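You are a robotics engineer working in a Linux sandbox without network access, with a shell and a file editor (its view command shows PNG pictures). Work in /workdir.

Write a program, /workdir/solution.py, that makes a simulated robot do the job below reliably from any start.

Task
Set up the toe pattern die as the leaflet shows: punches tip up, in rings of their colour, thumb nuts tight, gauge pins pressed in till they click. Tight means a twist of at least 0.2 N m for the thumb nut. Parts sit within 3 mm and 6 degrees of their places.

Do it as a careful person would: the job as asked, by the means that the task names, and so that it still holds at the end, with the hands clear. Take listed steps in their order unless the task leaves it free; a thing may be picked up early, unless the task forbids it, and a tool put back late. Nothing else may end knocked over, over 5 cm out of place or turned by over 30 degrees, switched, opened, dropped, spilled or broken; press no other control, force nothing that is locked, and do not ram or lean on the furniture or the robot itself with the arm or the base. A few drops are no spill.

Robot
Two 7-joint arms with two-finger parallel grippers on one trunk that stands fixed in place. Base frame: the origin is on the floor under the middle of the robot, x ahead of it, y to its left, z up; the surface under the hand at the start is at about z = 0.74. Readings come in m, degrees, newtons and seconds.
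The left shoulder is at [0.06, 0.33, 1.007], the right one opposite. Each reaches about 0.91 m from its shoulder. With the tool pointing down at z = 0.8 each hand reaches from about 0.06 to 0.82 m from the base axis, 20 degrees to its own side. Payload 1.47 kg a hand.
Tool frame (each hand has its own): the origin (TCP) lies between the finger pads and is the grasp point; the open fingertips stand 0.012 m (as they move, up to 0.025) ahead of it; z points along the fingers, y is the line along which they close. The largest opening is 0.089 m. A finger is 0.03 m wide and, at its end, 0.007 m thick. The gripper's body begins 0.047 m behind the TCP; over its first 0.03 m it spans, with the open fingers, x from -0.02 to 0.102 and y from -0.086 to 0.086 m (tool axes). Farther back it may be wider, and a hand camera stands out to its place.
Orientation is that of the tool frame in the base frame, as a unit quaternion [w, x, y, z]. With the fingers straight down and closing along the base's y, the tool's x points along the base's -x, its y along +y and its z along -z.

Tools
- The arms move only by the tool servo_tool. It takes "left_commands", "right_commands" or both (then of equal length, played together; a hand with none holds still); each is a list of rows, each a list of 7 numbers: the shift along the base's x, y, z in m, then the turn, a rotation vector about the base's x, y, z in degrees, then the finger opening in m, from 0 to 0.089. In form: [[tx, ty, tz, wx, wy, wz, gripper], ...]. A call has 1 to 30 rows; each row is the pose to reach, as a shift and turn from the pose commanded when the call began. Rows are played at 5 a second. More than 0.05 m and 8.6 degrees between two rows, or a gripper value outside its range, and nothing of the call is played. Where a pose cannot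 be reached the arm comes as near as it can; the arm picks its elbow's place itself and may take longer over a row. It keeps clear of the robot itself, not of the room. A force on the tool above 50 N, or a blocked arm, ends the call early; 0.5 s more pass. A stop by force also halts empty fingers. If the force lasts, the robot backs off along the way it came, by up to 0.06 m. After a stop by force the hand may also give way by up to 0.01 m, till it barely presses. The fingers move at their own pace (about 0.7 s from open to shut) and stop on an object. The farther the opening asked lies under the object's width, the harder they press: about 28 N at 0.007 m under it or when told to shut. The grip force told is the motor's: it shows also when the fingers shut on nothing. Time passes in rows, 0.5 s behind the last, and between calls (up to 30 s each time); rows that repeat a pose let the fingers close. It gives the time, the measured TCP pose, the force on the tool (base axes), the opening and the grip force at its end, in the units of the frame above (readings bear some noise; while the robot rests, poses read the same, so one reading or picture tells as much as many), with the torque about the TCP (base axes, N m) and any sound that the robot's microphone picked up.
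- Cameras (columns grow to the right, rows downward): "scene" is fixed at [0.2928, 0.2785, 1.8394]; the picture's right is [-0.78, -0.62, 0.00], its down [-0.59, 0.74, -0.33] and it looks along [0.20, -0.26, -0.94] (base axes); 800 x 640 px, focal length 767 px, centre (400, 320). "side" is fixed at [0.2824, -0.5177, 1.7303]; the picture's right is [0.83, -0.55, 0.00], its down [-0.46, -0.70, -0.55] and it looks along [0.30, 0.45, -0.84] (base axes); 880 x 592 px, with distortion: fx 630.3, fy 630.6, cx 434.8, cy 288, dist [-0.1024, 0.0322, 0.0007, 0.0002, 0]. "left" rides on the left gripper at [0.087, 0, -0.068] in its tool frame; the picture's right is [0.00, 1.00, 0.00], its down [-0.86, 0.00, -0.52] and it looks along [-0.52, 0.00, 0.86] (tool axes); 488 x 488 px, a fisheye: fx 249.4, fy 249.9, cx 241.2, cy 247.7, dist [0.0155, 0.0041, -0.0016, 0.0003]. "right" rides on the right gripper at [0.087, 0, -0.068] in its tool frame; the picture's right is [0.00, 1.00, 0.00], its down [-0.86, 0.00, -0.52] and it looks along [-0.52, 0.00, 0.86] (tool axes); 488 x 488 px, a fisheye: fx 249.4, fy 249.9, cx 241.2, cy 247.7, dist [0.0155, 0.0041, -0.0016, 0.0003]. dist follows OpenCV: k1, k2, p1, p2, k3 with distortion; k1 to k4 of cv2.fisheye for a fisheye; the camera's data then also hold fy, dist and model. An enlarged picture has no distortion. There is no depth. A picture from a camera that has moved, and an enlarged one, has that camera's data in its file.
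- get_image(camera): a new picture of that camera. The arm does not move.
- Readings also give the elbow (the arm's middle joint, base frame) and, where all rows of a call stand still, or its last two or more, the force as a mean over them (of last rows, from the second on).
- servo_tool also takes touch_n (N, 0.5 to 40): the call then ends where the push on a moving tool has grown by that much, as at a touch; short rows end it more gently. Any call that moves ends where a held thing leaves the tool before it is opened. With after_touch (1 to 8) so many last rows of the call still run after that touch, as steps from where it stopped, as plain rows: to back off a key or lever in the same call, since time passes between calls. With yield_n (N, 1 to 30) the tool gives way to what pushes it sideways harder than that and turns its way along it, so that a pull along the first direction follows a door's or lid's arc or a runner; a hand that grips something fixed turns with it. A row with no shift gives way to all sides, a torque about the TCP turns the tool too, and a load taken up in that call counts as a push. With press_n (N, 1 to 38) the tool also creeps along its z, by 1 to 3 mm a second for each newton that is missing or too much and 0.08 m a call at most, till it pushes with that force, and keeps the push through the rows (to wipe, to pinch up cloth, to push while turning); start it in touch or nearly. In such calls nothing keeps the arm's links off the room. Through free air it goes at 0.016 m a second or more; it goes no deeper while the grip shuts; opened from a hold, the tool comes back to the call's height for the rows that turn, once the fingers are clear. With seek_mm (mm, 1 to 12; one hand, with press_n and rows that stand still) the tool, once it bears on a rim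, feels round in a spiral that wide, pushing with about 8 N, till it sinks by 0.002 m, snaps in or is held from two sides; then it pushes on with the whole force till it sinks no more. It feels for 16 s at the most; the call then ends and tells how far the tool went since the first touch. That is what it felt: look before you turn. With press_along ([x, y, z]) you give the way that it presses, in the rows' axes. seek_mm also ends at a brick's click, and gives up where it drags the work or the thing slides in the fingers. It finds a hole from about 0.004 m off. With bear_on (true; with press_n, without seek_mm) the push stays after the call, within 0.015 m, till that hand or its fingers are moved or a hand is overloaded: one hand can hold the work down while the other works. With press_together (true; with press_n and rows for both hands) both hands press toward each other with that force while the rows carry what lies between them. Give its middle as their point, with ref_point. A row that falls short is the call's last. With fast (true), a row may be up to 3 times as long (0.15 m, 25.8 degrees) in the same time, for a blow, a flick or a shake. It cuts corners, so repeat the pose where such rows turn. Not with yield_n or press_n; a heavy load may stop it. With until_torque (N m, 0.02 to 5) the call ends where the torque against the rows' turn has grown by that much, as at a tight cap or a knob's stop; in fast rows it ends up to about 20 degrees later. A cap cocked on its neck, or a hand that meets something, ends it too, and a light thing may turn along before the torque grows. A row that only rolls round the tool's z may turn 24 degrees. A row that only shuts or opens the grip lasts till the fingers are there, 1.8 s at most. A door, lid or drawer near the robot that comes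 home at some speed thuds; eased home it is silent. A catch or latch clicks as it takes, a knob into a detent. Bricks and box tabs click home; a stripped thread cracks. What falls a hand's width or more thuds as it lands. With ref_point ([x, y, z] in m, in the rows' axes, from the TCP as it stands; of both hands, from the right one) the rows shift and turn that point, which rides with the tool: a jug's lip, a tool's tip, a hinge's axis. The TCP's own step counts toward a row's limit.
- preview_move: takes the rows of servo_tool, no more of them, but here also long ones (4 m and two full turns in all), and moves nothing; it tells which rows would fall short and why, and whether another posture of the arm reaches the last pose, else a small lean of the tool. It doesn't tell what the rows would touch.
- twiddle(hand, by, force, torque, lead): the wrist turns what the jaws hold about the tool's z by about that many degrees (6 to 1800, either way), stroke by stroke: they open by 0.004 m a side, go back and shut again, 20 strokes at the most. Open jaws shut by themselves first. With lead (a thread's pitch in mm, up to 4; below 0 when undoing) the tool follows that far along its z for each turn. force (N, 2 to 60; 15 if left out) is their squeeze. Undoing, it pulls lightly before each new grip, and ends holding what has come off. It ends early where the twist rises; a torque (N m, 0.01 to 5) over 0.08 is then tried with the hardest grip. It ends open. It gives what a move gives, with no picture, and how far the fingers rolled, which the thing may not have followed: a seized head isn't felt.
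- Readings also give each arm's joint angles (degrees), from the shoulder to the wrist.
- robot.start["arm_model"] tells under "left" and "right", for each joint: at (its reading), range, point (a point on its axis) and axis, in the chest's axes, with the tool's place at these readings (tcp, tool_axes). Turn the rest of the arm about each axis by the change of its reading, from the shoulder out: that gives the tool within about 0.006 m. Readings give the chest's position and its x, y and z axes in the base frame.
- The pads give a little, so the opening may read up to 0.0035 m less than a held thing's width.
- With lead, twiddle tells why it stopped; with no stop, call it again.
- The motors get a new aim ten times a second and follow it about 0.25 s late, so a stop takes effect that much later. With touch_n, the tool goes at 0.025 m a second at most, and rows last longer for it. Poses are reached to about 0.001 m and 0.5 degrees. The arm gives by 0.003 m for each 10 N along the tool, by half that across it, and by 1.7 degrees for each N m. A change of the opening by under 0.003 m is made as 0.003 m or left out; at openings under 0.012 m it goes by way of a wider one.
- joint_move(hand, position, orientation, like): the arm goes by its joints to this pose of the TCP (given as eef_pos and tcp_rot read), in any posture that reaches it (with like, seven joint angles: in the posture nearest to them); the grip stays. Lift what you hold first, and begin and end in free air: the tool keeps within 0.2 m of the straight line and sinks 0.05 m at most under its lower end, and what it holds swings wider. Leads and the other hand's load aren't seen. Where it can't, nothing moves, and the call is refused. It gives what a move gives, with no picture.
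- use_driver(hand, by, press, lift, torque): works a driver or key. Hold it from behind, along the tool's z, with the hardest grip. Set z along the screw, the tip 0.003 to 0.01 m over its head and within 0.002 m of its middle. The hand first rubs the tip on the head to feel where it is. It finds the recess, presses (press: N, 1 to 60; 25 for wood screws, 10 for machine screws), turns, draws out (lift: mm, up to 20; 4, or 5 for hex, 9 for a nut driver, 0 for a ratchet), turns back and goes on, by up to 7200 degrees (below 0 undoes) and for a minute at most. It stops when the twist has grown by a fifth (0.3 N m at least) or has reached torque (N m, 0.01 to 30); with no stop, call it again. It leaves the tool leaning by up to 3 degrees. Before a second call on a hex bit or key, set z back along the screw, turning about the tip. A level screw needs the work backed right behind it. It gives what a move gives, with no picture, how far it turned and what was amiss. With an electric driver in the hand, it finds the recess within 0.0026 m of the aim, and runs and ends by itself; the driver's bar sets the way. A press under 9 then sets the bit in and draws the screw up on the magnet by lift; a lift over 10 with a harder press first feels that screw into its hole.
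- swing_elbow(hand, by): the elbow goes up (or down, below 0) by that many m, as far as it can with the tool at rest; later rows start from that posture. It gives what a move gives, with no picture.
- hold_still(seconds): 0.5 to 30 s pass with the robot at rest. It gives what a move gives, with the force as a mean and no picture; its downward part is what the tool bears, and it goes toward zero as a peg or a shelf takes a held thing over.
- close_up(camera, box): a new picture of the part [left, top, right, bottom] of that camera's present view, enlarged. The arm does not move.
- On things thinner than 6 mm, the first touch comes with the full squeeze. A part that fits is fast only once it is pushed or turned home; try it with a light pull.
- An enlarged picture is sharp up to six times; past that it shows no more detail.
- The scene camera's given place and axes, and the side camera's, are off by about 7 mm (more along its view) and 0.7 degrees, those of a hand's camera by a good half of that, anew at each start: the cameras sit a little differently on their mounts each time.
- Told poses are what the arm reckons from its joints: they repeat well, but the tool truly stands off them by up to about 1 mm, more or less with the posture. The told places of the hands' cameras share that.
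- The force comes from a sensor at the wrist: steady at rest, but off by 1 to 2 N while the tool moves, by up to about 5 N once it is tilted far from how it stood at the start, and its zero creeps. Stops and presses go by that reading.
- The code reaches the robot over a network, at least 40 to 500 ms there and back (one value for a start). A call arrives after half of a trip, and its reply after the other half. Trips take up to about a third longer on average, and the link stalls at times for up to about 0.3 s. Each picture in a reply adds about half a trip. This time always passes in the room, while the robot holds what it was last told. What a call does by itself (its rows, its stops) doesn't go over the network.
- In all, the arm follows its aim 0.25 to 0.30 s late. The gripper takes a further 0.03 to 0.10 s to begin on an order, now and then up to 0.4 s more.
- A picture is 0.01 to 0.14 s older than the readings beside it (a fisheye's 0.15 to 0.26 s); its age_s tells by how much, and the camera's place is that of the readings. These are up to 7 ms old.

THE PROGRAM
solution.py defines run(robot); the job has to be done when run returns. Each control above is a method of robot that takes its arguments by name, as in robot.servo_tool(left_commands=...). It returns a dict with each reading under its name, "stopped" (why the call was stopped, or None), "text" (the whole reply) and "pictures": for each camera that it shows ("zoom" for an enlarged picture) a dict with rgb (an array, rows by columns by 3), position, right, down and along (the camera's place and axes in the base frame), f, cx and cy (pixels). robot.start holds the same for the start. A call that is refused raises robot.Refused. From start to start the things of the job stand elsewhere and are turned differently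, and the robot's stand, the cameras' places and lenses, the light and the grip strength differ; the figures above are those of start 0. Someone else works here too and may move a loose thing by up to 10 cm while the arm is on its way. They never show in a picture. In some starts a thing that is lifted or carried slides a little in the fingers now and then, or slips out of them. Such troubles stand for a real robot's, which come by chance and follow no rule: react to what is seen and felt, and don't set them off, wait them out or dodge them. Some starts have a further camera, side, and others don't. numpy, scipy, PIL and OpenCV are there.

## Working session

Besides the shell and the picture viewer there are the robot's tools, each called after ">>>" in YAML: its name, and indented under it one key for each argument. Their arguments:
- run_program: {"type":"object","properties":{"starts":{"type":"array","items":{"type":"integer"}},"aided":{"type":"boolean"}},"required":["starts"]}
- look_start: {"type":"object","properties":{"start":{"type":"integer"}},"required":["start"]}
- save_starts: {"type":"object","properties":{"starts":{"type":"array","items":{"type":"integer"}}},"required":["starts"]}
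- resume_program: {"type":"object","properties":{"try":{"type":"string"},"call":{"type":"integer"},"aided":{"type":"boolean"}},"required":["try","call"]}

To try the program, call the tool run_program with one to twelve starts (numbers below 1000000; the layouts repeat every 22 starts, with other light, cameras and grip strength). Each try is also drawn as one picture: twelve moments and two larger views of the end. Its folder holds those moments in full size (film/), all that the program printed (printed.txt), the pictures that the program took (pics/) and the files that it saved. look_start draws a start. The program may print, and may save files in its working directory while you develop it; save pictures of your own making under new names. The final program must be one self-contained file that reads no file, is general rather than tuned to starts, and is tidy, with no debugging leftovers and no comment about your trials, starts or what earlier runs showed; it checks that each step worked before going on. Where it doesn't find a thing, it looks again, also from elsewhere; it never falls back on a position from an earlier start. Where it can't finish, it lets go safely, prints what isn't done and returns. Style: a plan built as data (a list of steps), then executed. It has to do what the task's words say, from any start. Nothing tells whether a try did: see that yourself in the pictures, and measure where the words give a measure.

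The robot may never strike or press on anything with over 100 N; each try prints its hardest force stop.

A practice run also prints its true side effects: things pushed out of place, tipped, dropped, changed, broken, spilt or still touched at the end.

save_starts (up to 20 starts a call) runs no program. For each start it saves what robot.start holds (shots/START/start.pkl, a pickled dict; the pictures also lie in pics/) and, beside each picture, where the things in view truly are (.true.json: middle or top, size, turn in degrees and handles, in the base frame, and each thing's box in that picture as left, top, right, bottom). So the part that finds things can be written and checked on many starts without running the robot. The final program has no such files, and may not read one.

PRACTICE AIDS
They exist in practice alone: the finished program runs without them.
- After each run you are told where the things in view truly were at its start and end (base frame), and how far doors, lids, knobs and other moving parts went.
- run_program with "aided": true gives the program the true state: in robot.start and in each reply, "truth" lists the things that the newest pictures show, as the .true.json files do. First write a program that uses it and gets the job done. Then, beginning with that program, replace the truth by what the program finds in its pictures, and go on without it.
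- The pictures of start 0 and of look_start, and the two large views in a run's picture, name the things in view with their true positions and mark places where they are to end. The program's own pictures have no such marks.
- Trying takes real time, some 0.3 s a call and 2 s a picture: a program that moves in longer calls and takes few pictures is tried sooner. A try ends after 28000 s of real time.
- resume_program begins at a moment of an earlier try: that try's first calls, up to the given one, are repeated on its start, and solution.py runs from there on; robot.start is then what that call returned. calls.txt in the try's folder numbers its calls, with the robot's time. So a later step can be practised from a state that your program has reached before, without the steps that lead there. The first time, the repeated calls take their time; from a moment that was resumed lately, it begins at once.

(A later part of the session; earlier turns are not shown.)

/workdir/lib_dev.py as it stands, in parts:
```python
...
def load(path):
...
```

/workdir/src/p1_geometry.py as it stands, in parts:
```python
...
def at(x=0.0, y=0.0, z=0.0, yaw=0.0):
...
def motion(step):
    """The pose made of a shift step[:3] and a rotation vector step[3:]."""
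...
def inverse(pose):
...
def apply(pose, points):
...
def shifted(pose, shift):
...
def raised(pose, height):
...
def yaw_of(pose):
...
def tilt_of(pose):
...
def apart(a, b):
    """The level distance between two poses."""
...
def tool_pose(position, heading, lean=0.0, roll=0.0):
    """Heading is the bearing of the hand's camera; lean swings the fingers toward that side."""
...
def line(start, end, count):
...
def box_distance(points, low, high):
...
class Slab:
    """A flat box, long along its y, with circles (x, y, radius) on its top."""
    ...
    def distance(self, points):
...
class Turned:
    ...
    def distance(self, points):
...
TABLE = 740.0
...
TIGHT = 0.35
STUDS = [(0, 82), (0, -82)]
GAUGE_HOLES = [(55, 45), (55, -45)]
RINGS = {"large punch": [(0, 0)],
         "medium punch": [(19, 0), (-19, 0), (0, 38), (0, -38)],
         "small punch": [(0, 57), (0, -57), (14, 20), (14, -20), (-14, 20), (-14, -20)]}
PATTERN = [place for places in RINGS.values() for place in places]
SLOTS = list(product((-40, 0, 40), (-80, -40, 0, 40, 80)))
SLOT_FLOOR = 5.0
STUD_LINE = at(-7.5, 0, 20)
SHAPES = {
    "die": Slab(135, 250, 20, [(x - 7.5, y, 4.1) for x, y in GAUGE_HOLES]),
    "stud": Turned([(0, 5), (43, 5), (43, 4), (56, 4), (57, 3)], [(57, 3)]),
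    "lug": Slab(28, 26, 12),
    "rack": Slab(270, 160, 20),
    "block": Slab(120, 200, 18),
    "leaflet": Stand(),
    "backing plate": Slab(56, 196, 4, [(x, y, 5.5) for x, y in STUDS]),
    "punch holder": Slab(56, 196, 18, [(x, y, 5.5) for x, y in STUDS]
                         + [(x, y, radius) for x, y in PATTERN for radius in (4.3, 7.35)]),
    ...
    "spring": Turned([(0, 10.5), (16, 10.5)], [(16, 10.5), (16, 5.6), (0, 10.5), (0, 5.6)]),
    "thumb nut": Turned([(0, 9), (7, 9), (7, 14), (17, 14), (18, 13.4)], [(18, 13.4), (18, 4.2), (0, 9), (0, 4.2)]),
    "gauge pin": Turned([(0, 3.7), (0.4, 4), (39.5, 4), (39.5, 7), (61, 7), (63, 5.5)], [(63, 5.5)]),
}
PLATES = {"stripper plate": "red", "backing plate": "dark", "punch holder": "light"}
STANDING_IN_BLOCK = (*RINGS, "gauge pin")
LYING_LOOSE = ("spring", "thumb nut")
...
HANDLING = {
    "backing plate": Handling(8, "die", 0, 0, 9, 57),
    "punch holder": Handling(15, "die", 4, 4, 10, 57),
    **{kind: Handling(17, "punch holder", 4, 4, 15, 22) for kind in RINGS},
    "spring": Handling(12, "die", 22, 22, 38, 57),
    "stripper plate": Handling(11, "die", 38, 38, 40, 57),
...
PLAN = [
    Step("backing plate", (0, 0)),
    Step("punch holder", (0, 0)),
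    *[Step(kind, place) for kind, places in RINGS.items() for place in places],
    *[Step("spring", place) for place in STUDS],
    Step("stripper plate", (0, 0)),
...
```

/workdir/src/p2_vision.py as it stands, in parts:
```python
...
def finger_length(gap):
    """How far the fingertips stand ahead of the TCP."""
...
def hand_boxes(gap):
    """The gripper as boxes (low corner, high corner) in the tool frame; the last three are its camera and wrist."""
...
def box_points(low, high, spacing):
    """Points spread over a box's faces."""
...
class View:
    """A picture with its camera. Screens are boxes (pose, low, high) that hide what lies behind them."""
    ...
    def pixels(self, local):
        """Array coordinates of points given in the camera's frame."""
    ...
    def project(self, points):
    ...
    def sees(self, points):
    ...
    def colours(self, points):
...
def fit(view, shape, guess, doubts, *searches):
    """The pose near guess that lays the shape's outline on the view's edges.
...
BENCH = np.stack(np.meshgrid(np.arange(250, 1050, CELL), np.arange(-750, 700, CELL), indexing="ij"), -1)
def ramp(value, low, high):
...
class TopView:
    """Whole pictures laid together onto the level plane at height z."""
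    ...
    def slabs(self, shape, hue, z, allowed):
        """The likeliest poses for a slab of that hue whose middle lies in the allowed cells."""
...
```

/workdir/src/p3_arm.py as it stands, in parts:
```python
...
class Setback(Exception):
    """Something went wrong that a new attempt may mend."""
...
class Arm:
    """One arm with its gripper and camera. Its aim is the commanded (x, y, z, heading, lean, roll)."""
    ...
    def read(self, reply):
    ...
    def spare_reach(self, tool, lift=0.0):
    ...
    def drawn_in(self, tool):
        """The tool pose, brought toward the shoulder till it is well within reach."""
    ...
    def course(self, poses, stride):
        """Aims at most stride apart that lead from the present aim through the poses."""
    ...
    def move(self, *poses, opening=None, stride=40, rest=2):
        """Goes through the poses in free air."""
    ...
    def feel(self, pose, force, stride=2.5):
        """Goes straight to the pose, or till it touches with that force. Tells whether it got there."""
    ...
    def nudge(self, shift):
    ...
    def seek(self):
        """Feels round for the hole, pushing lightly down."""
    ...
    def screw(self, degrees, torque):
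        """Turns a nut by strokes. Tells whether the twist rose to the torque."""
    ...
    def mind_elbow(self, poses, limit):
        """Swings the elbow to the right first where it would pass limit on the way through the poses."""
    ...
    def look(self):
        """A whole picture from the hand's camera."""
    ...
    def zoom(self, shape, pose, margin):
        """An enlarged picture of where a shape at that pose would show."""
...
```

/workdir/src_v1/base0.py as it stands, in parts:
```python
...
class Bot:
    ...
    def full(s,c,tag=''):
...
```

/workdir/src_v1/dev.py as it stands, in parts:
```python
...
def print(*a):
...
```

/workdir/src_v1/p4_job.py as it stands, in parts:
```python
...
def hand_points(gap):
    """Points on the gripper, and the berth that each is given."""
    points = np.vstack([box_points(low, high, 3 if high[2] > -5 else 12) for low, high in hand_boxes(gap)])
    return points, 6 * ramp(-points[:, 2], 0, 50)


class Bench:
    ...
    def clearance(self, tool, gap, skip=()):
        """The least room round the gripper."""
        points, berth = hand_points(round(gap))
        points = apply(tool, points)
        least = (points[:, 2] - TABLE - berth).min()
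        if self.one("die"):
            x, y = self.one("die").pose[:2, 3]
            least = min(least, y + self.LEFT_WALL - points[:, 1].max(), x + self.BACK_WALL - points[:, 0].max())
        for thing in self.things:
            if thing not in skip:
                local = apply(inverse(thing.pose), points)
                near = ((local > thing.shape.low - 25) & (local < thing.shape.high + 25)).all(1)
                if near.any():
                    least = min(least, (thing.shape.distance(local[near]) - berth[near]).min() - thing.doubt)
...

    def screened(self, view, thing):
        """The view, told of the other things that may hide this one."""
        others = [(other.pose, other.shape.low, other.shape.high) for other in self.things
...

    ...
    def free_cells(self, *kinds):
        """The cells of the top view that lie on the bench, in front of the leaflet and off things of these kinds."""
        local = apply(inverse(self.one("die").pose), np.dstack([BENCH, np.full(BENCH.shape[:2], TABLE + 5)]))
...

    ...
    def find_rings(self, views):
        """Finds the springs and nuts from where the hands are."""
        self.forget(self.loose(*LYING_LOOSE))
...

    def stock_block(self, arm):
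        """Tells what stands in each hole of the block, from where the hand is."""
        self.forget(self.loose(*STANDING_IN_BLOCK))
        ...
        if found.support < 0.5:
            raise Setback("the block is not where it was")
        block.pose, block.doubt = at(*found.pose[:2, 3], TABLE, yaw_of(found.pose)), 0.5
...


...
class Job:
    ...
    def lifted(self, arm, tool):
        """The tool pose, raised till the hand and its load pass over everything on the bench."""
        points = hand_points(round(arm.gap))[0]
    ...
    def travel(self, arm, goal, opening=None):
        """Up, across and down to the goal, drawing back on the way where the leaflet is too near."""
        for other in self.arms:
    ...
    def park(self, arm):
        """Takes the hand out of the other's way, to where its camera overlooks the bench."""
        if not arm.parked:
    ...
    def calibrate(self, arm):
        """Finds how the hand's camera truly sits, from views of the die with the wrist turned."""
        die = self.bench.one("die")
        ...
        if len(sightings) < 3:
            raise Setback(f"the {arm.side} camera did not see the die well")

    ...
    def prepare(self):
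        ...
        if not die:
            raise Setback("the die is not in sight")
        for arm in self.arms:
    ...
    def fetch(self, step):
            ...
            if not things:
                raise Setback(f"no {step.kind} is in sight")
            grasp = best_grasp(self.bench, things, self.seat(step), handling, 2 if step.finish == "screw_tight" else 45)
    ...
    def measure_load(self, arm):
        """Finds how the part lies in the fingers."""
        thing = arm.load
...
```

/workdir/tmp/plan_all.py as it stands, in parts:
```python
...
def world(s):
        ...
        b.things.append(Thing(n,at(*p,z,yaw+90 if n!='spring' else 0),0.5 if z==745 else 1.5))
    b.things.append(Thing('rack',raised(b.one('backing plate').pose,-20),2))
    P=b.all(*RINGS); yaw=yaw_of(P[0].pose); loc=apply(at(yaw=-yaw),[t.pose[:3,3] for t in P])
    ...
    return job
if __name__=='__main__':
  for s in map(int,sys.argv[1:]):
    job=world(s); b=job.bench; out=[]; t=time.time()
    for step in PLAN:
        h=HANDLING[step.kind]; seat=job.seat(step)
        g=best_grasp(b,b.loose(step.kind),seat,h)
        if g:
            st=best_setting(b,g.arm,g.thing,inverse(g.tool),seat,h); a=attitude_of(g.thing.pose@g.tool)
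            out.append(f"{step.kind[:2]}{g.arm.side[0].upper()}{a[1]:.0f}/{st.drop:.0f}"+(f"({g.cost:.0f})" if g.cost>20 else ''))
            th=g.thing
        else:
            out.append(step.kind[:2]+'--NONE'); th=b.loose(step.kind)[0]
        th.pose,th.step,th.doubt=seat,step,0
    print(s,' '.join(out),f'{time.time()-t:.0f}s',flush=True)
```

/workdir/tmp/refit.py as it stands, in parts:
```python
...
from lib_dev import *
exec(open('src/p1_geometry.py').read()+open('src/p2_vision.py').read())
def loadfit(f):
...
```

View /workdir/tmp/a.png

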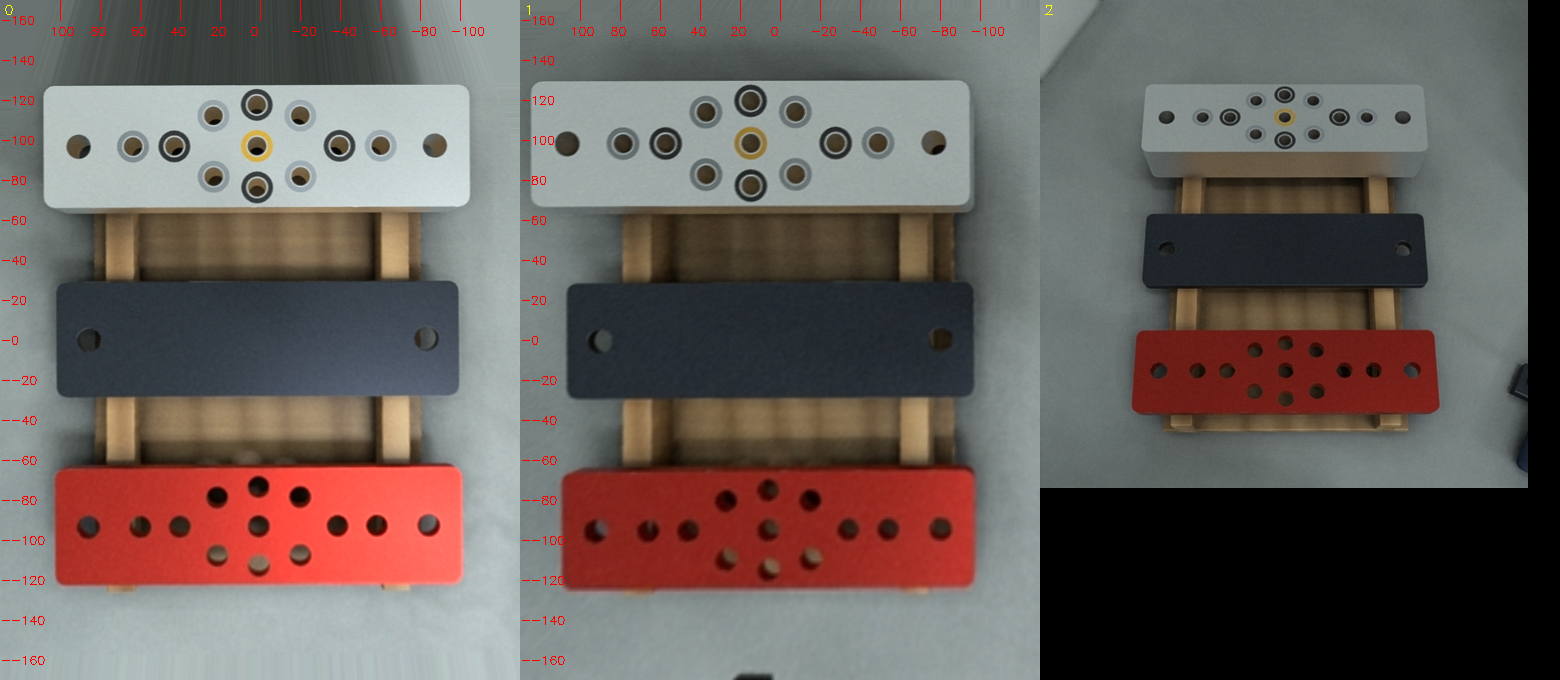

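```bash
cd /workdir; python3 - <<'EOF'
s=open('src/p1_geometry.py').read()
s=s.replace('''    "rack": Slab(270, 160, 20),
''','''    "rack": Slab(240, 170, 6.5),
    "rail": Slab(240, 14, 20),
''')
open('src/p1_geometry.py','w').write(s)
EOF
git init -q . 2>/dev/null; rm -rf .git; rm src/p4_job.py
cat > src/p4_bench.py <<'EOF'

# ---------------------------------------------------------------- what is on the bench

class Thing:
    """A thing on the bench. Doubt is how far its pose may be off; step is the one for which it was set in place."""

    def __init__(self, kind, pose, doubt=0.0):
        self.kind, self.pose, self.doubt, self.step = kind, pose, doubt, None

    @property
    def shape(self):
        return SHAPES[self.kind]


@lru_cache(maxsize=None)
def hand_points(gap):
    """Points on the gripper, and the berth that each is given."""
    points = np.vstack([box_points(low, high, 3 if high[2] > -5 else 12) for low, high in hand_boxes(gap)])
    return points, 6 * ramp(-points[:, 2], 0, 50)


def levelled(pose, z):
    return at(*pose[:2, 3], z, yaw_of(pose))


class Bench:
    """The things as they were last seen, and the looks that find them. The bench's bounds count from the die."""

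    LEFT_WALL, RIGHT_END, BACK_WALL = 595, -600, 355

    def __init__(self):
        self.things = []

    def all(self, *kinds):
        return [thing for thing in self.things if thing.kind in kinds]

    def one(self, kind):
        return next(iter(self.all(kind)), None)

    def loose(self, *kinds):
        return [thing for thing in self.all(*kinds) if not thing.step]

    def forget(self, things):
        self.things = [thing for thing in self.things if thing not in things]

    def middle(self):
        """The die's place (x, y); till it is found, the rightmost place that it may have."""
        return self.one("die").pose[:2, 3] if self.one("die") else np.array([640, -120])

    def lies_on(self, thing, kind):
        under = self.one(kind)
        return bool(under) and (abs(apply(inverse(under.pose), thing.pose[:3, 3])[:2]) < under.shape.high[:2]).all()

    # ---- room

    def room(self, points, berth, skip):
        """The least room round the points, as far as it is under 40."""
        least = 40.0
        for thing in self.things:
            near = points[:, 2] < thing.pose[2, 3] + np.linalg.norm(thing.shape.high * abs(thing.pose[2, :3]), 1) + least
            if thing not in skip and near.any():
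                local = apply(inverse(thing.pose), points[near])
                close = box_distance(local, thing.shape.low, thing.shape.high) - berth[near] < least + thing.doubt
                if close.any():
                    least = min(least, (thing.shape.distance(local[close]) - berth[near][close]).min() - thing.doubt)
        return least

    def clearance(self, tool, gap, skip=()):
        """The least room round the gripper."""
        points, berth = hand_points(round(gap))
        points = apply(tool, points)
        walls = self.middle() + (self.BACK_WALL, self.LEFT_WALL) - points[:, :2].max(0)
        return min(*walls, (points[:, 2] - TABLE - berth).min(), self.room(points, berth, skip))

    # ---- looking

    def screened(self, view, thing):
        """The view, told of the other things that may hide this one."""
        others = [(other.pose, other.shape.low, other.shape.high) for other in self.things
                  if other is not thing and other.kind not in ("leaflet", "lug")]
        return View(view.picture, inverse(view.told) @ view.pose, view.screens + others)

    def close_view(self, arm, thing, margin):
        return self.screened(arm.zoom(thing.shape, thing.pose, margin), thing)

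    def measure(self, arm, thing, doubts, *searches):
        return fit(self.close_view(arm, thing, 6 + max(searches[0][:3])), thing.shape, thing.pose, doubts, *searches)

    def free_cells(self, *kinds):
        """The cells of the top view that lie on the bench, in front of the leaflet and off things of these kinds."""
        x, y = np.moveaxis(BENCH - self.middle(), -1, 0)
        free = (y < self.LEFT_WALL) & (y > self.RIGHT_END) & (x < self.BACK_WALL)
        for thing in self.all("leaflet", *kinds):
            local = apply(inverse(thing.pose), np.dstack([BENCH, np.full(x.shape, TABLE)]))[..., :2]
            free &= ~((local > thing.shape.low[:2]) & (local < thing.shape.high[:2])).all(-1)
        return free

    def find_slab(self, kind, hue, heights, views, allowed):
        """Adds the likeliest slab of that kind and hue, lying at one of the heights."""
        shape, fits = SHAPES[kind], []
        for z in heights:
            for guess in TopView(views, z + shape.height).slabs(shape, hue, z, allowed):
                found = fit(nearest_view(views, guess), shape, guess, (10, 10, 1, 0.3, 0.3, 5), (10, 10, 0, 0, 0, 5))
                fits.append((found.support, levelled(found.pose, z)))
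        support, pose = max(fits, key=lambda pair: pair[0], default=(0, None))
        if support > 0.45:
            self.things.append(Thing(kind, pose, 2))

    def find_leaflet(self, views):
        fits = [fit(view, SHAPES["leaflet"], self.one("die").pose @ at(145), (30, 30, 1, 0.5, 1, 6),
                    (55, 70, 0, 0, 0, 12)) for view in views]
        best = max(fits, key=lambda found: found.support * found.shown)
        if best.support > 0.5:
            self.forget(self.all("leaflet"))
            self.things.append(Thing("leaflet", levelled(best.pose, TABLE), 6))

    def find_plates(self, views):
        for kind, hue in PLATES.items():
            if not self.one(kind):
                self.find_slab(kind, hue, (TABLE + 20, TABLE), views, self.free_cells("die", "block"))
        if self.one("backing plate") and not self.one("rack"):
            rack = levelled(self.one("backing plate").pose, TABLE)
            self.things += [Thing("rack", rack), Thing("rail", rack @ at(0, 67)), Thing("rail", rack @ at(0, -67))]

    def find_rings(self, arms, views):
        """Finds the springs and nuts from where the hands are."""
        allowed, spots = self.free_cells("block", "punch holder"), []
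        for view in views:
            spots += [spot for spot in TopView([view], TABLE + 12).spots("yellow", allowed)
                      if all(np.linalg.norm(spot - other) > 15 for other in spots)]
        for spot in spots:
            guess = at(*spot, TABLE)
            arm = arms[views.index(nearest_view(views, guess))]
            view = self.screened(arm.zoom(SHAPES["thumb nut"], guess, 14), None)
            fits = {kind: fit(view, SHAPES[kind], guess, (10, 10, 0.5, 0.3, 0.3, 0), (14, 14, 0, 0, 0, 0))
                    for kind in LYING_LOOSE}
            kind = max(fits, key=lambda kind: fits[kind].support)
            if fits[kind].support > 0.5 and all(apart(other.pose, fits[kind].pose) > 15
                                                for other in self.all(*LYING_LOOSE)):
                self.things.append(Thing(kind, levelled(fits[kind].pose, TABLE), 1.5))

    def follow_block(self, arm):
        """Measures the block anew and moves what stands in it along. Gives the picture."""
        block = self.one("block")
        view = arm.zoom(Slab(120, 200, 65), block.pose, 8)
        found = fit(view, block.shape, block.pose, (5, 5, 0.5, 0.2, 0.2, 3), (8, 8, 0, 0, 0, 3))
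        if found.support < 0.5:
            raise Setback("the block is not where it was")
        change = levelled(found.pose, TABLE) @ inverse(block.pose)
        for thing in [thing for thing in self.things if self.lies_on(thing, "block")]:
            thing.pose, thing.doubt = change @ thing.pose, 0.5
        return view

    def stock_block(self, arm):
        """Tells what stands in each hole of the block, from where the hand is."""
        view, block = self.follow_block(arm), self.one("block")
        wood = np.median(view.colours(apply(block.pose, [(x + 12, y + 14, 18) for x, y in SLOTS])), axis=0)
        screened = self.screened(view, None)
        for x, y in SLOTS:
            foot = block.pose @ at(x, y, SLOT_FLOOR)
            head, body = (np.median(view.colours(apply(foot, line((0, 0, low), (0, 0, high), 9)[0])), axis=0) / wood
                          for low, high in ((48, 58), (22, 32)))
            if head[1] > 1.8 * head[0]:
                kind = "gauge pin"
            elif body.max() < 0.3:
                kind = "medium punch"
            elif body[2] < 0.45 * body[0]:
                kind = "large punch"
            else:
                kind = "small punch"
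            if fit(screened, SHAPES[kind], foot, (1, 1, 0.3, 1, 1, 0), (1.5, 1.5, 0, 0, 0, 0)).support > 0.4:
                self.things.append(Thing(kind, foot, 0.5))


def nearest_view(views, pose):
    return min(views, key=lambda view: apart(view.pose, pose) - 300 * view.sees(pose[None, :3, 3])[0])

EOF
cat > src/p5_planner.py <<'EOF'

# ---------------------------------------------------------------- choosing how to hold and set a part

# A goal is a place for a part: its resting poses there, all as good as each other; how high over them the part may
# be let go and where it starts to go in; the thing that the place is measured from; how far the tool may lean.
Goal = namedtuple("Goal", "poses drop mouth guide most_lean")
Grip = namedtuple("Grip", "style cost gap tool")
Grasp = namedtuple("Grasp", "cost arm thing grip")
Setting = namedtuple("Setting", "cost pose drop")
LOOK_HEIGHT, HOVER = 45, 25
LEANS = (0, 2, 4, *range(7, 56, 4), -2, -4, *range(-7, -36, -4))


def open_gap(width):
    return width + (16 if width > 10 else 12)


def release_gap(width):
    return width + (8 if width > 10 else 5)


def headings(kind):
    return (-90, 90) if kind in PLATES else range(0, 360, 15)


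def turned_round(kind, pose):
    """The poses in which a part looks as it does in this one."""
    return np.array([pose @ at(yaw=heading - headings(kind)[0]) for heading in headings(kind)])


@lru_cache(maxsize=None)
def grips(kind):
    """The ways to hold a part, as tool poses in its own frame. Those of one style differ only in heading."""
    shape, bite = SHAPES[kind], HANDLING[kind].bite
    styles = []
    for lean, depth, offset in product(LEANS, {bite, min(bite, shape.height - 1.2)}, (0, -5, 5) if kind in RINGS else (0,)):
        tips = tool_pose((0, 0, shape.height - depth), 0, lean)
        styles.append((abs(offset) / 5 + bite - depth, shape.width,
                       tips @ at(np.clip(lean / 4, -11, 11) + offset, 0, -finger_length(shape.width))))
    if kind == "punch holder":
        # Held across two opposite edges, it stays level in a hand that reaches farther by leaning sideways.
        across, roll = np.hypot(shape.width, shape.height), np.degrees(np.arctan2(shape.height, shape.width))
        styles += [(DIAGONAL, across, tool_pose((0, 0, shape.height / 2), 0, 0, side * roll) @ at(z=6 - finger_length(across)))
                   for side in (-1, 1)]
    return [Grip(style, cost, gap, at(yaw=heading) @ tool)
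            for style, (cost, gap, tool) in enumerate(styles) for heading in headings(kind)]


DIAGONAL = 10


def strain(bench, arm, tools, lift):
    """How awkward each tool pose is for the arm, there and lifted; infinite where it is out of the arm's range."""
    spare = np.minimum(arm.spare_reach(tools), arm.spare_reach(tools, lift))
    winding = arm.winding(tools)
    able = (spare > 0) & (winding < 160) & (arm.outward * (tools[..., 1, 3] - bench.middle()[1]) > -190)
    return np.where(able, (180 - tilt_of(tools)) / 4 + winding / 40 + np.maximum(12 - spare, 0) / 2, np.inf)


def best_setting(bench, arm, thing, hold, gap, goal, budget=np.inf):
    """The best way to set a part, held so, on the goal; None where the hand has no room or reach."""
    tools = goal.poses @ inverse(hold)
    costs = np.where(180 - tilt_of(tools) <= goal.most_lean, strain(bench, arm, tools, goal.mouth + HOVER), np.inf)
    best = None
    for k in np.argsort(costs):
        for drop in np.linspace(0, goal.drop, 1 + int(np.ceil(goal.drop / 3))):
            if costs[k] + drop / 2 >= budget:
                break
            room = bench.clearance(raised(tools[k], drop), release_gap(gap), [thing])
            if room > 0.8:
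                room = min(room, bench.clearance(raised(tools[k], drop), gap, [thing]))
            cost = costs[k] + drop / 2 + 3 * max(0, 2.5 - room)
            if room > 0.8 and cost < budget:
                best, budget = Setting(cost, goal.poses[k], drop), cost
    return best


def best_grasp(bench, arms, things, goal, final):
    """The best grasp on one of the things that also lets it be set on the goal; None where there is none."""
    ways = []
    for thing, arm in product(things, arms):
        costs = strain(bench, arm, thing.pose @ np.array([grip.tool for grip in grips(thing.kind)]), LOOK_HEIGHT)
        costs += apart(thing.pose, at(*arm.shoulder)) / 200
        ways += [Grasp(cost + grip.cost, arm, thing, grip) for cost, grip in zip(costs, grips(thing.kind))
                 if cost < np.inf and not (final and grip.gap > thing.shape.width)]
    best, budget, settings = None, np.inf, {}
    for cost, arm, thing, grip in sorted(ways, key=lambda way: way.cost):
        if cost >= budget:
            break
        if (arm, grip.style) not in settings:
            settings[arm, grip.style] = best_setting(bench, arm, thing, inverse(grip.tool), grip.gap, goal, budget - cost)
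        setting, room = settings[arm, grip.style], np.inf
        if not setting or cost + setting.cost >= budget:
            continue
        for height, gap in ((0, open_gap(grip.gap)), (0, grip.gap), (25, open_gap(grip.gap))):
            if room > 0.5:
                room = min(room, bench.clearance(raised(thing.pose @ grip.tool, height), gap, [thing]))
        cost += setting.cost + 3 * max(0, 2.5 - room)
        if room > 0.5 and cost < budget:
            best, budget = Grasp(cost, arm, thing, grip), cost
    return best


def stopovers(bench, thing):
    """Free places within easy reach on which to put the thing down, the roomiest first."""
    block, rack, y = bench.one("block"), bench.one("rack"), bench.middle()[1]
    if thing.kind in STANDING_IN_BLOCK:
        places = [block.pose @ at(*slot, SLOT_FLOOR) for slot in SLOTS] if block else []
        drop, mouth, guide = 6, 13, block
    else:
        places = [at(x, y + offset, TABLE) for x in range(440, 640, 30) for offset in range(-150, 151, 30)]
        places += [rack.pose @ at(0, 0, 20)] if rack and thing.kind in PLATES else []
        drop, mouth, guide = 3, 0, None
    points, rated = box_points(thing.shape.low, thing.shape.high, 10), []
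    for place in places:
        under = [thing, guide] + (bench.all("rack", "rail") if place[2, 3] > TABLE else [])
        room = bench.room(apply(place, points), np.zeros(len(points)), under)
        if room > 12:
            rated.append((apart(place, at(500, y)) / 20 - room - (place[2, 3] - TABLE), place))
    return [Goal(turned_round(thing.kind, place), drop, mouth, guide, 70)
            for _, place in sorted(rated, key=lambda pair: pair[0])[:4]]


def choose_move(bench, arms, things, goal):
    """A grasp and where it takes the part: to the goal, or else to a stopover from which it can get there."""
    grasp = best_grasp(bench, arms, things, goal, True)
    if grasp:
        return grasp, goal
    for thing in things:
        for stopover in stopovers(bench, thing):
            grasp = best_grasp(bench, arms, [thing], stopover, False)
            if grasp and best_grasp(bench, arms, [Thing(thing.kind, stopover.poses[0])], goal, True):
                return grasp, stopover
    raise Setback(f"the hands cannot get at the {things[0].kind}")


def best_stance(bench, arms, thing, depth, gap):
    """An arm and the most upright tool pose that brings the fingertips to that depth under the middle of a part's top."""
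    point = thing.pose[:3, 3] + (0, 0, thing.shape.height - depth)
    for lean in range(45):
        # Fingers that push while they lean do it with their lowest edge.
        tips = at(0 if gap else min(3 * lean, 10), 0, -finger_length(gap))
        tools = {arm: tool_pose(point, arm.bearing(thing.pose), lean) @ tips for arm in arms}
        arm = max(arms, key=lambda arm: arm.spare_reach(tools[arm]))
        if arm.spare_reach(tools[arm], 8) > (4 if gap else 10):
            return arm, tools[arm]
    raise Setback(f"the {thing.kind} is out of reach")

EOF
cat > src/p6_job.py <<'EOF'

# ---------------------------------------------------------------- the job

class Job:
    CRUISE = TABLE + 108
    VIEWPOINTS = [(0, 0, 0), (100, -90, -30), (-40, -130, 20), (110, 50, -20)]
    ATTEMPTS = 6

    def __init__(self, robot):
        self.robot = robot
        self.arms = [Arm(robot, "left"), Arm(robot, "right")]
        self.bench = Bench()

    # ---- getting about

    def lifted(self, arm, tool):
        """The tool pose, raised till the hand and its load pass over everything on the bench."""
        points = hand_points(round(arm.gap))[0]
        if arm.load:
            points = np.vstack([points, apply(arm.hold, box_points(arm.load.shape.low, arm.load.shape.high, 100))])
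        return arm.drawn_in(raised(tool, max(0, self.CRUISE - apply(tool, points)[:, 2].min())))

    def cross(self, arm, goal, opening=None):
        """Up, across and down to the goal, drawing back on the way where the leaflet is too near."""
        gap = arm.gap if opening is None else opening
        start, end = self.lifted(arm, arm.aimed), self.lifted(arm, goal)
        skip = [thing for thing in self.bench.things if thing.kind != "leaflet"]
        for back in (0, 50, 100, 150):
            middle = [shifted(start, (-back, 0, 0)), shifted(end, (-back, 0, 0))] if back else []
            path = [start, *middle, end, goal]
            if min(self.bench.clearance(tool_pose(aim[:3], *aim[3:]), gap, skip) for aim in arm.course(path, 30)) > 0:
                break
        stride = 30 if arm.load else 45
        if arm.side == "left":
            if not np.allclose(start, arm.aimed, atol=1):
                arm.move(start, stride=stride, rest=0)
            arm.mind_elbow(path, self.bench.middle()[1] + Bench.LEFT_WALL - 30)
        arm.move(*path, opening=opening, stride=stride)

    def park(self, arm, viewpoint=(0, 0, 0)):
        """Takes the hand out of the other's way, to where its camera overlooks the bench."""
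        middle = self.bench.middle()[1] if self.bench.one("die") else -10
        place = np.array((490, middle + 270, 1040) if arm.side == "left" else (460, middle - 320, 1040))
        tool = tool_pose(place + np.multiply(viewpoint, (1, arm.outward, 1)), 0, 30)
        if not np.allclose(tool, arm.aimed, atol=5):
            self.cross(arm, tool, None if arm.load else 89)

    def travel(self, arm, goal, opening=None):
        for other in self.arms:
            if other is not arm:
                self.park(other)
        self.cross(arm, goal, opening)

    def back_off(self, arm):
        """Loosens empty fingers and draws the hand straight up."""
        if not arm.load:
            arm.grip(min(arm.gap + 5, 89))
        if arm.pose[2, 3] < self.CRUISE + 25:
            arm.move(arm.drawn_in(raised(arm.aimed, LOOK_HEIGHT)), stride=10)

    # ---- looking

    def overlook(self, attempt):
        """Whole pictures of the bench from both hands; each attempt looks from elsewhere."""
        for arm in self.arms:
            self.park(arm, self.VIEWPOINTS[attempt % len(self.VIEWPOINTS)])
        return [arm.look() for arm in self.arms]

    def calibrate(self, arm):
        """Finds how the hand's camera truly sits, from views of the die with the wrist turned."""
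        die = self.bench.one("die")
        corners = apply(at(z=die.shape.height), [(x, y, 0) for x in (-60, 60) for y in (-115, 0, 115)])
        bearing = arm.bearing(die.pose)
        above = arm.drawn_in(tool_pose(die.pose[:3, 3] + (-20, 0, 185), 0))[:3, 3]
        poses = [tool_pose(above, bearing + turn) for turn in (-100, 0, 100)]
        poses.append(tool_pose(above + (-60, 0, 10), bearing, 20))
        sightings = []
        for tool in poses:
            self.travel(arm, tool, 89)
            view = arm.zoom(die.shape, die.pose, 22)
            found = fit(view, die.shape, die.pose, (10, 10, 5, 1, 1, 2), (16, 16, 0, 0, 0, 2))
            if found.support > 0.5:
                sightings.append((view, view.project(apply(found.pose, corners))))
        if len(sightings) < 3:
            raise Setback(f"the {arm.side} camera did not see the die well")

        def misses(x):
            points = apply(die.pose @ motion(x[6:]), corners)
            return np.concatenate([(view.pixels(apply(inverse(view.told @ motion(x[:6])), points)) - seen).ravel() / 0.5
                                   for view, seen in sightings] + [x / (5, 5, 5, 0.6, 0.6, 0.6, 20, 20, 0.05, 0.1, 0.1, 1)])

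        solution = least_squares(misses, np.zeros(12)).x
        arm.correction = motion(solution[:6])
        die.pose, die.doubt = levelled(die.pose @ motion(solution[6:]), TABLE), 0.0

    def find_die(self, attempt):
        bench = self.bench
        bench.things = []
        bench.find_slab("die", "blue", [TABLE], self.overlook(attempt), True)
        if not bench.one("die"):
            raise Setback("the die is not in sight")
        for arm in self.arms:
            self.calibrate(arm)
        die = bench.one("die").pose
        bench.things += [Thing("stud", die @ STUD_LINE @ at(*place)) for place in STUDS]
        bench.things += [Thing("lug", die @ at(-7.5, y), 1) for y in (-138, 138)]

    def survey(self, attempt):
        """Finds anew all that is not yet on the die."""
        bench, views = self.bench, self.overlook(attempt)
        bench.forget([thing for thing in bench.loose("block", *HANDLING) if not bench.lies_on(thing, "die")])
        bench.find_leaflet(views)
        bench.find_slab("block", "wood", [TABLE], views, bench.free_cells("die", "rack"))
        bench.find_plates(views)
        bench.find_rings(self.arms, views)
        block, arm = bench.one("block"), self.arms[1]
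        if block:
            self.travel(arm, arm.drawn_in(block.pose @ tool_pose((5, 0, 150), 0)), 89)
            bench.stock_block(arm)

    def examine(self, arm, thing, kinds, doubts, *searches):
        """Measures a part as the best fitting of the kinds, from other sides too where need be. Tells whether it is there."""
        here, centre = arm.aimed, at(*thing.pose[:3, 3])
        for turn in (0, 40, -40):
            if turn:
                self.travel(arm, arm.drawn_in(raised(centre @ at(yaw=turn) @ inverse(centre) @ here, 25)))
            view = self.bench.close_view(arm, thing, 6 + max(searches[0][:3]))
            fits = {kind: fit(view, SHAPES[kind], thing.pose, doubts, *searches) for kind in kinds}
            kind = max(fits, key=lambda kind: fits[kind].support)
            if fits[kind].support > 0.55:
                thing.kind, thing.pose, thing.doubt = kind, fits[kind].pose, 0.3
                return True
        self.bench.forget([thing])
        return False

    # ---- taking a part

    def take(self, grasp):
        """Looks closely at the part and grips it. Tells whether it did; it doesn't where the look calls for a new choice."""
        bench, (_, arm, thing, grip) = self.bench, grasp
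        kind, expected = thing.kind, thing.pose
        self.travel(arm, raised(expected @ grip.tool, LOOK_HEIGHT), open_gap(grip.gap))
        if bench.lies_on(thing, "block"):
            bench.follow_block(arm)
            if not self.examine(arm, thing, RINGS if kind in RINGS else [kind], (1, 1, 0.3, 0.5, 0.5, 0), (2.5, 2.5, 0, 0, 0, 0)):
                return False
        elif not self.examine(arm, thing, [kind], (5, 5, 0.3, 0.2, 0.2, 3 * (kind in PLATES)),
                              (11, 11, 0, 0, 0, 4 * (kind in PLATES))):
            raise Setback(f"the {kind} is not where it was")
        if thing.kind != kind or apart(thing.pose, expected) > 5:
            return False
        tool = thing.pose @ grip.tool
        arm.move(*([] if apart(arm.aimed, tool) < 8 else [raised(tool, LOOK_HEIGHT)]), raised(tool, 22), rest=0)
        if not arm.feel(tool, 5, stride=5):
            raise Setback(f"the fingers met something beside the {kind}")
        arm.grip(0)
        if abs(arm.gap + 1 - grip.gap) > 3:
            raise Setback(f"the fingers missed the {kind}")
        arm.load, arm.hold = thing, inverse(arm.pose) @ thing.pose
        arm.hold[1, 3] -= apply(arm.hold, (0, 0, thing.shape.height / 2))[1]
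        bench.forget([thing])
        arm.move(raised(arm.aimed, 22), stride=8, rest=0)
        return True

    # ---- putting it down

    def measure_load(self, arm):
        """Finds how the part lies in the fingers."""
        thing = arm.load
        if thing.kind in PLATES:
            turn, thing.pose = np.eye(4), arm.pose @ arm.hold
            found = self.bench.measure(arm, thing, (1, 3, 2, 3, 0.7, 0.7), (0, 6, 6, 6, 0, 0), (2, 0, 0, 0, 0, 1))
        else:
            turn = at(yaw=np.degrees(np.arctan2(arm.hold[1, 0], -arm.hold[1, 1])))
            thing.pose = arm.pose @ arm.hold @ turn
            found = self.bench.measure(arm, thing, (0.7, 1, 2.5, 1, 4, 0), (0, 2.5, 12, 0, 0, 0), (0, 0, 0, 2, 14, 0))
        if found.support > 0.55:
            arm.hold = inverse(arm.pose) @ found.pose @ inverse(turn)

    def sight(self, arm, goal, pose):
        """Where a pose that belongs to the goal lies, going by a look at the goal's guide from the hand."""
        if not goal.guide:
            return pose
        self.bench.things.append(arm.load)
        found = self.bench.measure(arm, goal.guide, (2, 2, 0.5, 0.2, 0.2, 1), (2.5, 2.5, 0, 0, 0, 0))
        self.bench.forget([arm.load])
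        return found.pose @ inverse(goal.guide.pose) @ pose if found.support > 0.5 else pose

    def let_down(self, arm, goal, target, drop):
        """Lowers the part to drop over the target, feeling for the way in. Tells whether it got deep enough."""
        def height():
            return (arm.pose @ arm.hold)[2, 3] - target[2, 3]

        arm.move(raised(target, goal.mouth + 4) @ inverse(arm.hold), stride=10)
        tool = raised(target, drop) @ inverse(arm.hold)
        for _ in range(3):
            if arm.feel(tool, 6) or height() < goal.drop + 1.5 or not goal.guide:
                return True
            arm.seek()
            if height() < goal.drop + 1.5:
                return True
            tool = raised(arm.aimed, drop - height())
        return False

    def put(self, arm, goal):
        """Sets the held part on the goal, lets go and sees that it rests there."""
        thing = arm.load
        for _ in range(3):
            setting = best_setting(self.bench, arm, thing, arm.hold, arm.gap, goal)
            if not setting:
                raise Setback(f"the hand has no room to set the {thing.kind} down")
            self.travel(arm, raised(setting.pose, goal.mouth + HOVER) @ inverse(arm.hold))
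            self.measure_load(arm)
            if self.let_down(arm, goal, self.sight(arm, goal, setting.pose), setting.drop):
                break
        else:
            raise Setback(f"the {thing.kind} does not go in")
        arm.load, thing.pose = None, setting.pose
        self.bench.things.append(thing)
        arm.grip(release_gap(arm.gap))
        self.confirm(arm, thing, setting.pose, goal.mouth)

    def confirm(self, arm, thing, pose, leeway):
        """Lifts the hand and sees that the part is at the pose; it may stand higher by leeway."""
        arm.move(arm.drawn_in(raised(arm.aimed, LOOK_HEIGHT)))
        thing.pose, plate = pose, thing.kind in PLATES
        if not self.examine(arm, thing, [thing.kind], (0.7, 0.7, 4, 1, 1, 0.7 * plate), (2, 2, min(leeway, 14), 0, 0, 0)):
            raise Setback(f"the {thing.kind} is not where it was put")
        if leeway:
            if thing.pose[2, 3] - pose[2, 3] > 2:
                raise Setback(f"the {thing.kind} stands too high")
            thing.pose, thing.doubt = pose, 0.0

    # ---- the steps

    def seat(self, step, height):
        return self.bench.one("die").pose @ STUD_LINE @ at(*step.place, height)

    def bring(self, step):
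        """Brings a part to rest at the step's place."""
        bench, handling = self.bench, HANDLING[step.kind]
        goal = Goal(turned_round(step.kind, self.seat(step, handling.rest)), handling.drop - handling.rest,
                    handling.mouth - handling.rest, bench.one(handling.guide), 36)
        for _ in range(10):
            things = bench.loose(step.kind)
            if not things:
                raise Setback(f"no {step.kind} is in sight")
            things = [thing for thing in things if bench.lies_on(thing, "die")] or things
            grasp, place = choose_move(bench, self.arms, things, goal)
            if self.take(grasp):
                self.put(grasp.arm, place)
                if place is goal:
                    grasp.thing.step = step
                    return
        raise Setback(f"the {step.kind} could not be brought to its place")

    def stand_over(self, thing, depth, gap):
        """Brings the best placed hand over a part on the die, and gives the arm and the tool's pose at the part."""
        arm, tool = best_stance(self.bench, self.arms, thing, depth, gap)
        self.travel(arm, arm.drawn_in(raised(tool, LOOK_HEIGHT)), open_gap(thing.shape.width))
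        expected = thing.pose
        if not self.examine(arm, thing, [thing.kind], (0.7, 0.7, 4, 1, 1, 0), (2, 2, 9, 0, 0, 0)):
            raise Setback(f"the {thing.kind} is not where it was put")
        top = (0, 0, thing.shape.height)
        return arm, shifted(tool, apply(thing.pose, top) - apply(expected, top))

    def screw_tight(self, nut, seat):
        arm, tool = self.stand_over(nut, 13, nut.shape.width)
        arm.move(raised(tool, 16))
        if not arm.feel(tool, 5):
            raise Setback("the fingers met something beside the thumb nut")
        if not any(arm.screw(1800, TIGHT) for _ in range(6)):
            raise Setback("the thumb nut does not come tight")
        self.confirm(arm, nut, seat, 9)

    def press_home(self, pin, seat):
        """Pushes on the pin's head with shut fingers. The arm yields sideways under load, so each step steers back."""
        arm, tool = self.stand_over(pin, 0, 0)
        head = apply(pin.pose, (0, 0, pin.shape.height))
        tips, home = apply(inverse(tool), head), pin.pose[2, 3] - seat[2, 3] < 1
        arm.move(raised(tool, 10), opening=0, rest=4)
        arm.heard, unloaded = "", arm.force[2]
        for _ in range(30):
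            x, y, sunk = head - apply(arm.pose, tips)
            if arm.heard or sunk > 9 or arm.force[2] - unloaded > 34:
                break
            arm.nudge((x, y, -2.5))
        clicked = "snap" in arm.heard or "click" in arm.heard
        arm.move(tool, rest=0)
        self.confirm(arm, pin, seat, 9)
        if not (clicked or home):
            raise Setback("the gauge pin did not click")

    def do(self, step):
        if not any(thing.step is step for thing in self.bench.things):
            self.bring(step)
        if step.finish:
            thing = next(thing for thing in self.bench.things if thing.step is step)
            getattr(self, step.finish)(thing, self.seat(step, HANDLING[step.kind].seat))

    # ---- setbacks

    def free_hands(self):
        """Draws the hands back and puts down what they hold."""
        for arm in self.arms:
            self.back_off(arm)
            if arm.load:
                goals = [goal for goal in stopovers(self.bench, arm.load)
                         if best_setting(self.bench, arm, arm.load, arm.hold, arm.gap, goal)]
                if not goals:
                    raise Setback(f"there is no place to put the {arm.load.kind} down")
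                self.put(arm, goals[0])

    def persist(self, action):
        """Runs action(attempt) till it meets no setback. Tells whether it got through."""
        for attempt in range(self.ATTEMPTS):
            try:
                if attempt:
                    self.free_hands()
                action(attempt)
                return True
            except (Setback, self.robot.Refused) as setback:
                print("Setback:", setback)
        return False

    def carry_out(self, step):
        def action(attempt):
            if attempt:
                self.survey(attempt - 1)
            self.do(step)
        return self.persist(action)

    def withdraw(self, _):
        for arm in self.arms:
            self.park(arm)

EOF
cat > src/p7_main.py <<'EOF'

def run(robot):
    job, steps = Job(robot), list(PLAN)
    if job.persist(job.find_die) and job.persist(job.survey):
        while steps and job.carry_out(steps[0]):
            steps.pop(0)
    if steps:
        job.persist(lambda _: job.free_hands())
    job.persist(job.withdraw)
    for step in steps:
        print(f"Not done: the {step.kind} at {step.place}")
    if not steps:
        print("The die is set up.")
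EOF
cat > build.sh <<'EOF'
#!/bin/bash
# usage: build.sh [extra dev files...]
cd /workdir; for f in src/p[1-9]_*.py "$@"; do cat $f; done > solution.py; python3 -m pyflakes solution.py 2>/dev/null; python3 -c "import ast;ast.parse(open('solution.py').read())"
EOF
python3 - <<'EOF'
s=open('tmp/plan_all.py').read()
s=s.replace("""b.things.append(Thing('rack',raised(b.one('backing plate').pose,-20),2))""","b.find_plates([])")
a=s.index("if __name__")
s=s[:a]+'''if __name__=='__main__':
  for s in map(int,sys.argv[1:]):
    job=world(s); b=job.bench; out=[]; t=time.time()
    for step in PLAN:
        h=HANDLING[step.kind]
        goal = Goal(turned_round(step.kind, job.seat(step, h.rest)), h.drop - h.rest, h.mouth - h.rest, b.one(h.guide), 36)
        for _ in range(3):
            try: g,pl=choose_move(b,job.arms,b.loose(step.kind),goal)
            except Setback:
                out.append(step.kind[:2]+'--NONE'+str([x.pose[:2,3].round().tolist() for x in b.loose(step.kind)])); th=max(b.loose(step.kind),key=lambda x:x.pose[0,3]); break
            st=best_setting(b,g.arm,g.thing,inverse(g.grip.tool),g.grip.gap,pl); a=180-tilt_of(g.thing.pose@g.grip.tool); th=g.thing
            out.append(f"{step.kind[:2]}{g.arm.side[0].upper()}{a:.0f}/{st.drop:.0f}"+(f"({g.cost:.0f})" if g.cost>20 else '')+('' if pl is goal else '>>'))
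            th.pose=st.pose
            if pl is goal: break
        th.pose,th.step,th.doubt=goal.poses[0],step,0
        if step.finish:
            arm,tool=best_stance(b,job.arms,th,*((13,28) if step.kind=='thumb nut' else (0,0))); out.append(f'[{arm.side[0]}{180-tilt_of(tool):.0f}]')
    print(s,' '.join(out),f'{time.time()-t:.0f}s',flush=True)
'''
open('tmp/plan_all.py','w').write(s)
EOF
./build.sh; export OMP_NUM_THREADS=1; python3 tmp/plan_all.py 11 17 1 3 5 7 0 2 4 6 8 > tmp/o1.txt 2>&1 &  python3 tmp/plan_all.py 10 18 15 16 21 13 9 12 14 19 20 > tmp/o2.txt 2>&1 ; wait; cat tmp/o1.txt tmp/o2.txt
```

```text
11 baL11/9 puL11/3 laR15/0 meR19/0 meR11/0 meR19/0 meR11/0 smR23/0(21) smR11/0 smR19/0 smR15/11 smR15/6 smR7/6 spL0/0 spR7/0 stL11/0 thR47/0(30)>> thL0/0 [l0] th--NONE[[902.0, -195.0]] [r3] gaR31/0 [l13] gaR23/0 [l20] 9s
17 baL31/9(27) puL31/3(24) laR11/0 meR15/0 meR4/0 meR15/0 meR7/0 smR19/0 smR4/6 smR15/0 smR19/0 smR11/0 smR4/6 spR23/3(20) sp--NONE[[815.0, 18.0]] stL31/0(22) thL11/0 [l3] thR4/0 [r1] gaR27/0 [l20] gaR19/0 [r18] 16s
1 baL11/9 pu--NONE[[776.0, 267.0]] laR0/0 meR0/0 meR0/0 meR0/0 meR0/0 smR0/0 smR0/0 smR0/6 smR0/0 smR0/0 smR0/6 spR4/0 spR0/0 stL11/0 thR4/0 [l0] thL19/0 [r0] gaR11/0 [r11] gaR2/0 [r3] 12s
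3 baL0/6 pu--NONE[[842.0, 391.0]] laR2/0 meL0/0 meR0/0 meR7/0 meR0/0 smL0/0 smR0/0 smR7/0 smR2/0 smL0/6 smR0/6 spR11/0 spR0/0 stL0/0 thR11/0 [l0] thR23/0 [r0] gaR19/0 [l2] gaR7/0 [r9] 12s
5 baL0/6 puL0/0 laR0/0 meR2/0 meR0/0 meR2/0 meR0/0 smR4/0 smR0/0 smR2/6 smR0/0 smR0/0 smR0/6 spR7/0 sp--NONE[[851.0, -249.0]] stL0/0 thR7/0 [l0] thR23/0 [r0] gaR11/0 [l6] gaR4/0 [r5] 20s
7 baL19/9 puL19/3 laR0/0 meR0/0 meR0/0 meR0/0 meR0/0 smR0/0 smR0/0 smR0/6 smR0/6 smR0/0 smR0/6 spR4/0 spR4/0 stL19/0 thR0/0 [r0] thR15/0 [r0] gaR2/0 [r0] gaR0/0 [r0] 17s
0 baL0/6 puL0/0 laR0/0 meR0/0 meR0/0 meR0/0 meR0/0 smR0/0 smR0/0 smR0/6 smR0/0 smR0/0 smR0/6 spR0/0 spL15/3 stL0/0 thR0/0 [l0] thR0/0 [r0] gaR4/0 [l0] gaR0/0 [r0] 14s
2 baL0/6 puL0/0 laR2/0 meL0/0 meR0/0 meR7/0 meR0/0 smL0/0 smR0/0 smR7/0 smR2/0 smR2/0 smR0/6 spL0/0 spL4/0 stL0/0 thR15/0 [l0] thR0/0 [l0] gaR19/0 [l0] gaR7/0 [l0] 13s
4 baL0/6 puL0/0 laR0/0 meR0/0 meR0/0 meR0/0 meR0/0 smR0/0 smR0/0 smR0/6 smR0/0 smR0/0 smR0/6 spR0/0 spR0/0 stL0/0 thR0/0 [l0] thR0/0 [r0] gaR0/0 [r0] gaR0/0 [r0] 13s
6 baL7/9 puL7/3 laR0/0 meR0/0 meR0/0 meR0/0 meR0/0 smR0/0 smR0/0 smR0/6 smR0/0 smR0/0 smR0/6 spR0/0 spR0/0 stL7/0 thR0/0 [r0] thR7/0 [r0] gaR0/0 [r0] gaR0/0 [r0] 12s
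8 baL0/6 puL0/0 laR0/0 meR0/0 meR0/0 meR0/0 meR0/0 smR0/0 smR0/0 smR0/6 smR0/0 smR0/0 smR0/6 spR4/0 spR55/0(35)>> spR0/0 stL0/0 thR0/0 [l0] thR0/0 [r0] gaR0/0 [r0] gaR0/0 [r0] 33s
10 baL0/6 puL0/0 laR4/0 meR7/0 meR0/0 meR7/0 meR0/0 smR19/0 smR0/0 smR11/0 smR7/0 smR4/0 smR0/6 spR15/3 spL15/3 stL0/0 thR15/0 [l0] thR15/0 [r0] gaR19/0 [l5] gaR11/0 [r11] 9s
18 baL0/6 puL0/0 laR4/0 meR7/0 meR0/0 meR7/0 meR0/0 smR11/0 smR0/0 smR11/0 smR4/0 smR4/0 smR0/6 spL0/0 spR0/0 stL0/0 thR15/0 [l0] thR11/0 [r0] gaR19/0 [l6] gaR11/0 [r10] 9s
15 baL0/6 puL0/0 laR0/0 meR2/0 meR0/0 meR2/0 meR0/0 smR7/0 smR0/0 smR4/0 smR0/0 smR0/0 smR0/6 spR51/0(32)>> spL0/0 sp--NONE[[756.0, -124.0]] stL0/0 thR7/0 [l0] thR11/0 [r0] gaR11/0 [l8] gaR4/0 [r5] 33s
16 baL19/9(20) puL19/3 laR0/0 meR0/0 meR0/0 meR0/0 meR0/0 smR0/0 smR0/0 smR0/6 smR0/0 smR0/0 smR0/6 spR4/0 spR15/3 stL19/0 thR0/0 [r0] th--NONE[[890.0, -345.0]] [r0] gaR4/0 [r6] gaR0/0 [r0] 16s
21 baL0/6 pu--NONE[[813.0, 320.0]] laR0/0 meR0/0 meR0/0 meR0/0 meR0/0 smR0/0 smR0/0 smR0/6 smR0/0 smR0/0 smR0/6 spR0/0 spR31/3(24) stL0/0 thR0/0 [l0] thR0/0 [r0] gaR4/0 [l0] gaR0/0 [r0] 13s
13 baL0/6 puL15/3(22) laR0/0 meL0/0 meR0/0 meR7/0 meR0/0 smL0/0 smR0/0 smR7/0 smR0/0 smR2/0 smR0/6 spL0/0 spR0/0 stL0/0 thL4/0 [l0] thR0/0 [l0] gaR19/0 [l0] gaR7/0 [l0] 11s
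9 baL0/6 puL0/0 laR0/0 meR0/0 meR0/0 meR0/0 meR0/0 smR0/0 smR0/0 smR0/6 smR0/0 smR0/0 smR0/6 spL0/0 spR0/0 stL0/0 thR4/0 [l0] thR11/0 [r0] gaR7/0 [l0] gaR0/0 [r0] 12s
12 baL11/9 puL11/3 laR0/0 meR0/0 meR0/0 meR0/0 meR0/0 smR0/0 smR0/0 smR0/6 smR0/0 smR0/0 smR0/6 spR2/0 spR11/0 stL11/0 thL0/0 [l0] thR11/0 [r0] gaR11/0 [r10] gaR2/0 [r1] 12s
14 baL0/6 puL0/0 laR0/0 meR0/0 meR0/0 meR0/0 meR0/0 smR0/0 smR0/0 smR0/6 smR0/0 smR0/0 smR0/6 spL0/0 spR0/0 stL0/0 thL0/0 [l0] thR0/0 [r0] gaR7/0 [l0] gaR0/0 [r0] 11s
19 baL11/9 puL11/3 laR0/0 meR0/0 meR0/0 meR0/0 meR0/0 smR0/0 smR0/0 smR0/6 smR0/0 smR0/0 smR0/6 spL0/0 spR15/3 stL11/0 thL0/0 [l0] thR0/0 [r0] gaR11/0 [r11] gaR2/0 [r3] 12s
20 baL0/6 puL0/0 laR0/0 meR0/0 meR0/0 meR0/0 meR0/0 smR0/0 smR0/0 smR0/6 smR0/0 smR0/0 smR0/6 spL0/0 spR11/0 stL0/0 thR0/0 [l0] thR19/0 [r0] gaR4/0 [l0] gaR0/0 [r0] 17s
```

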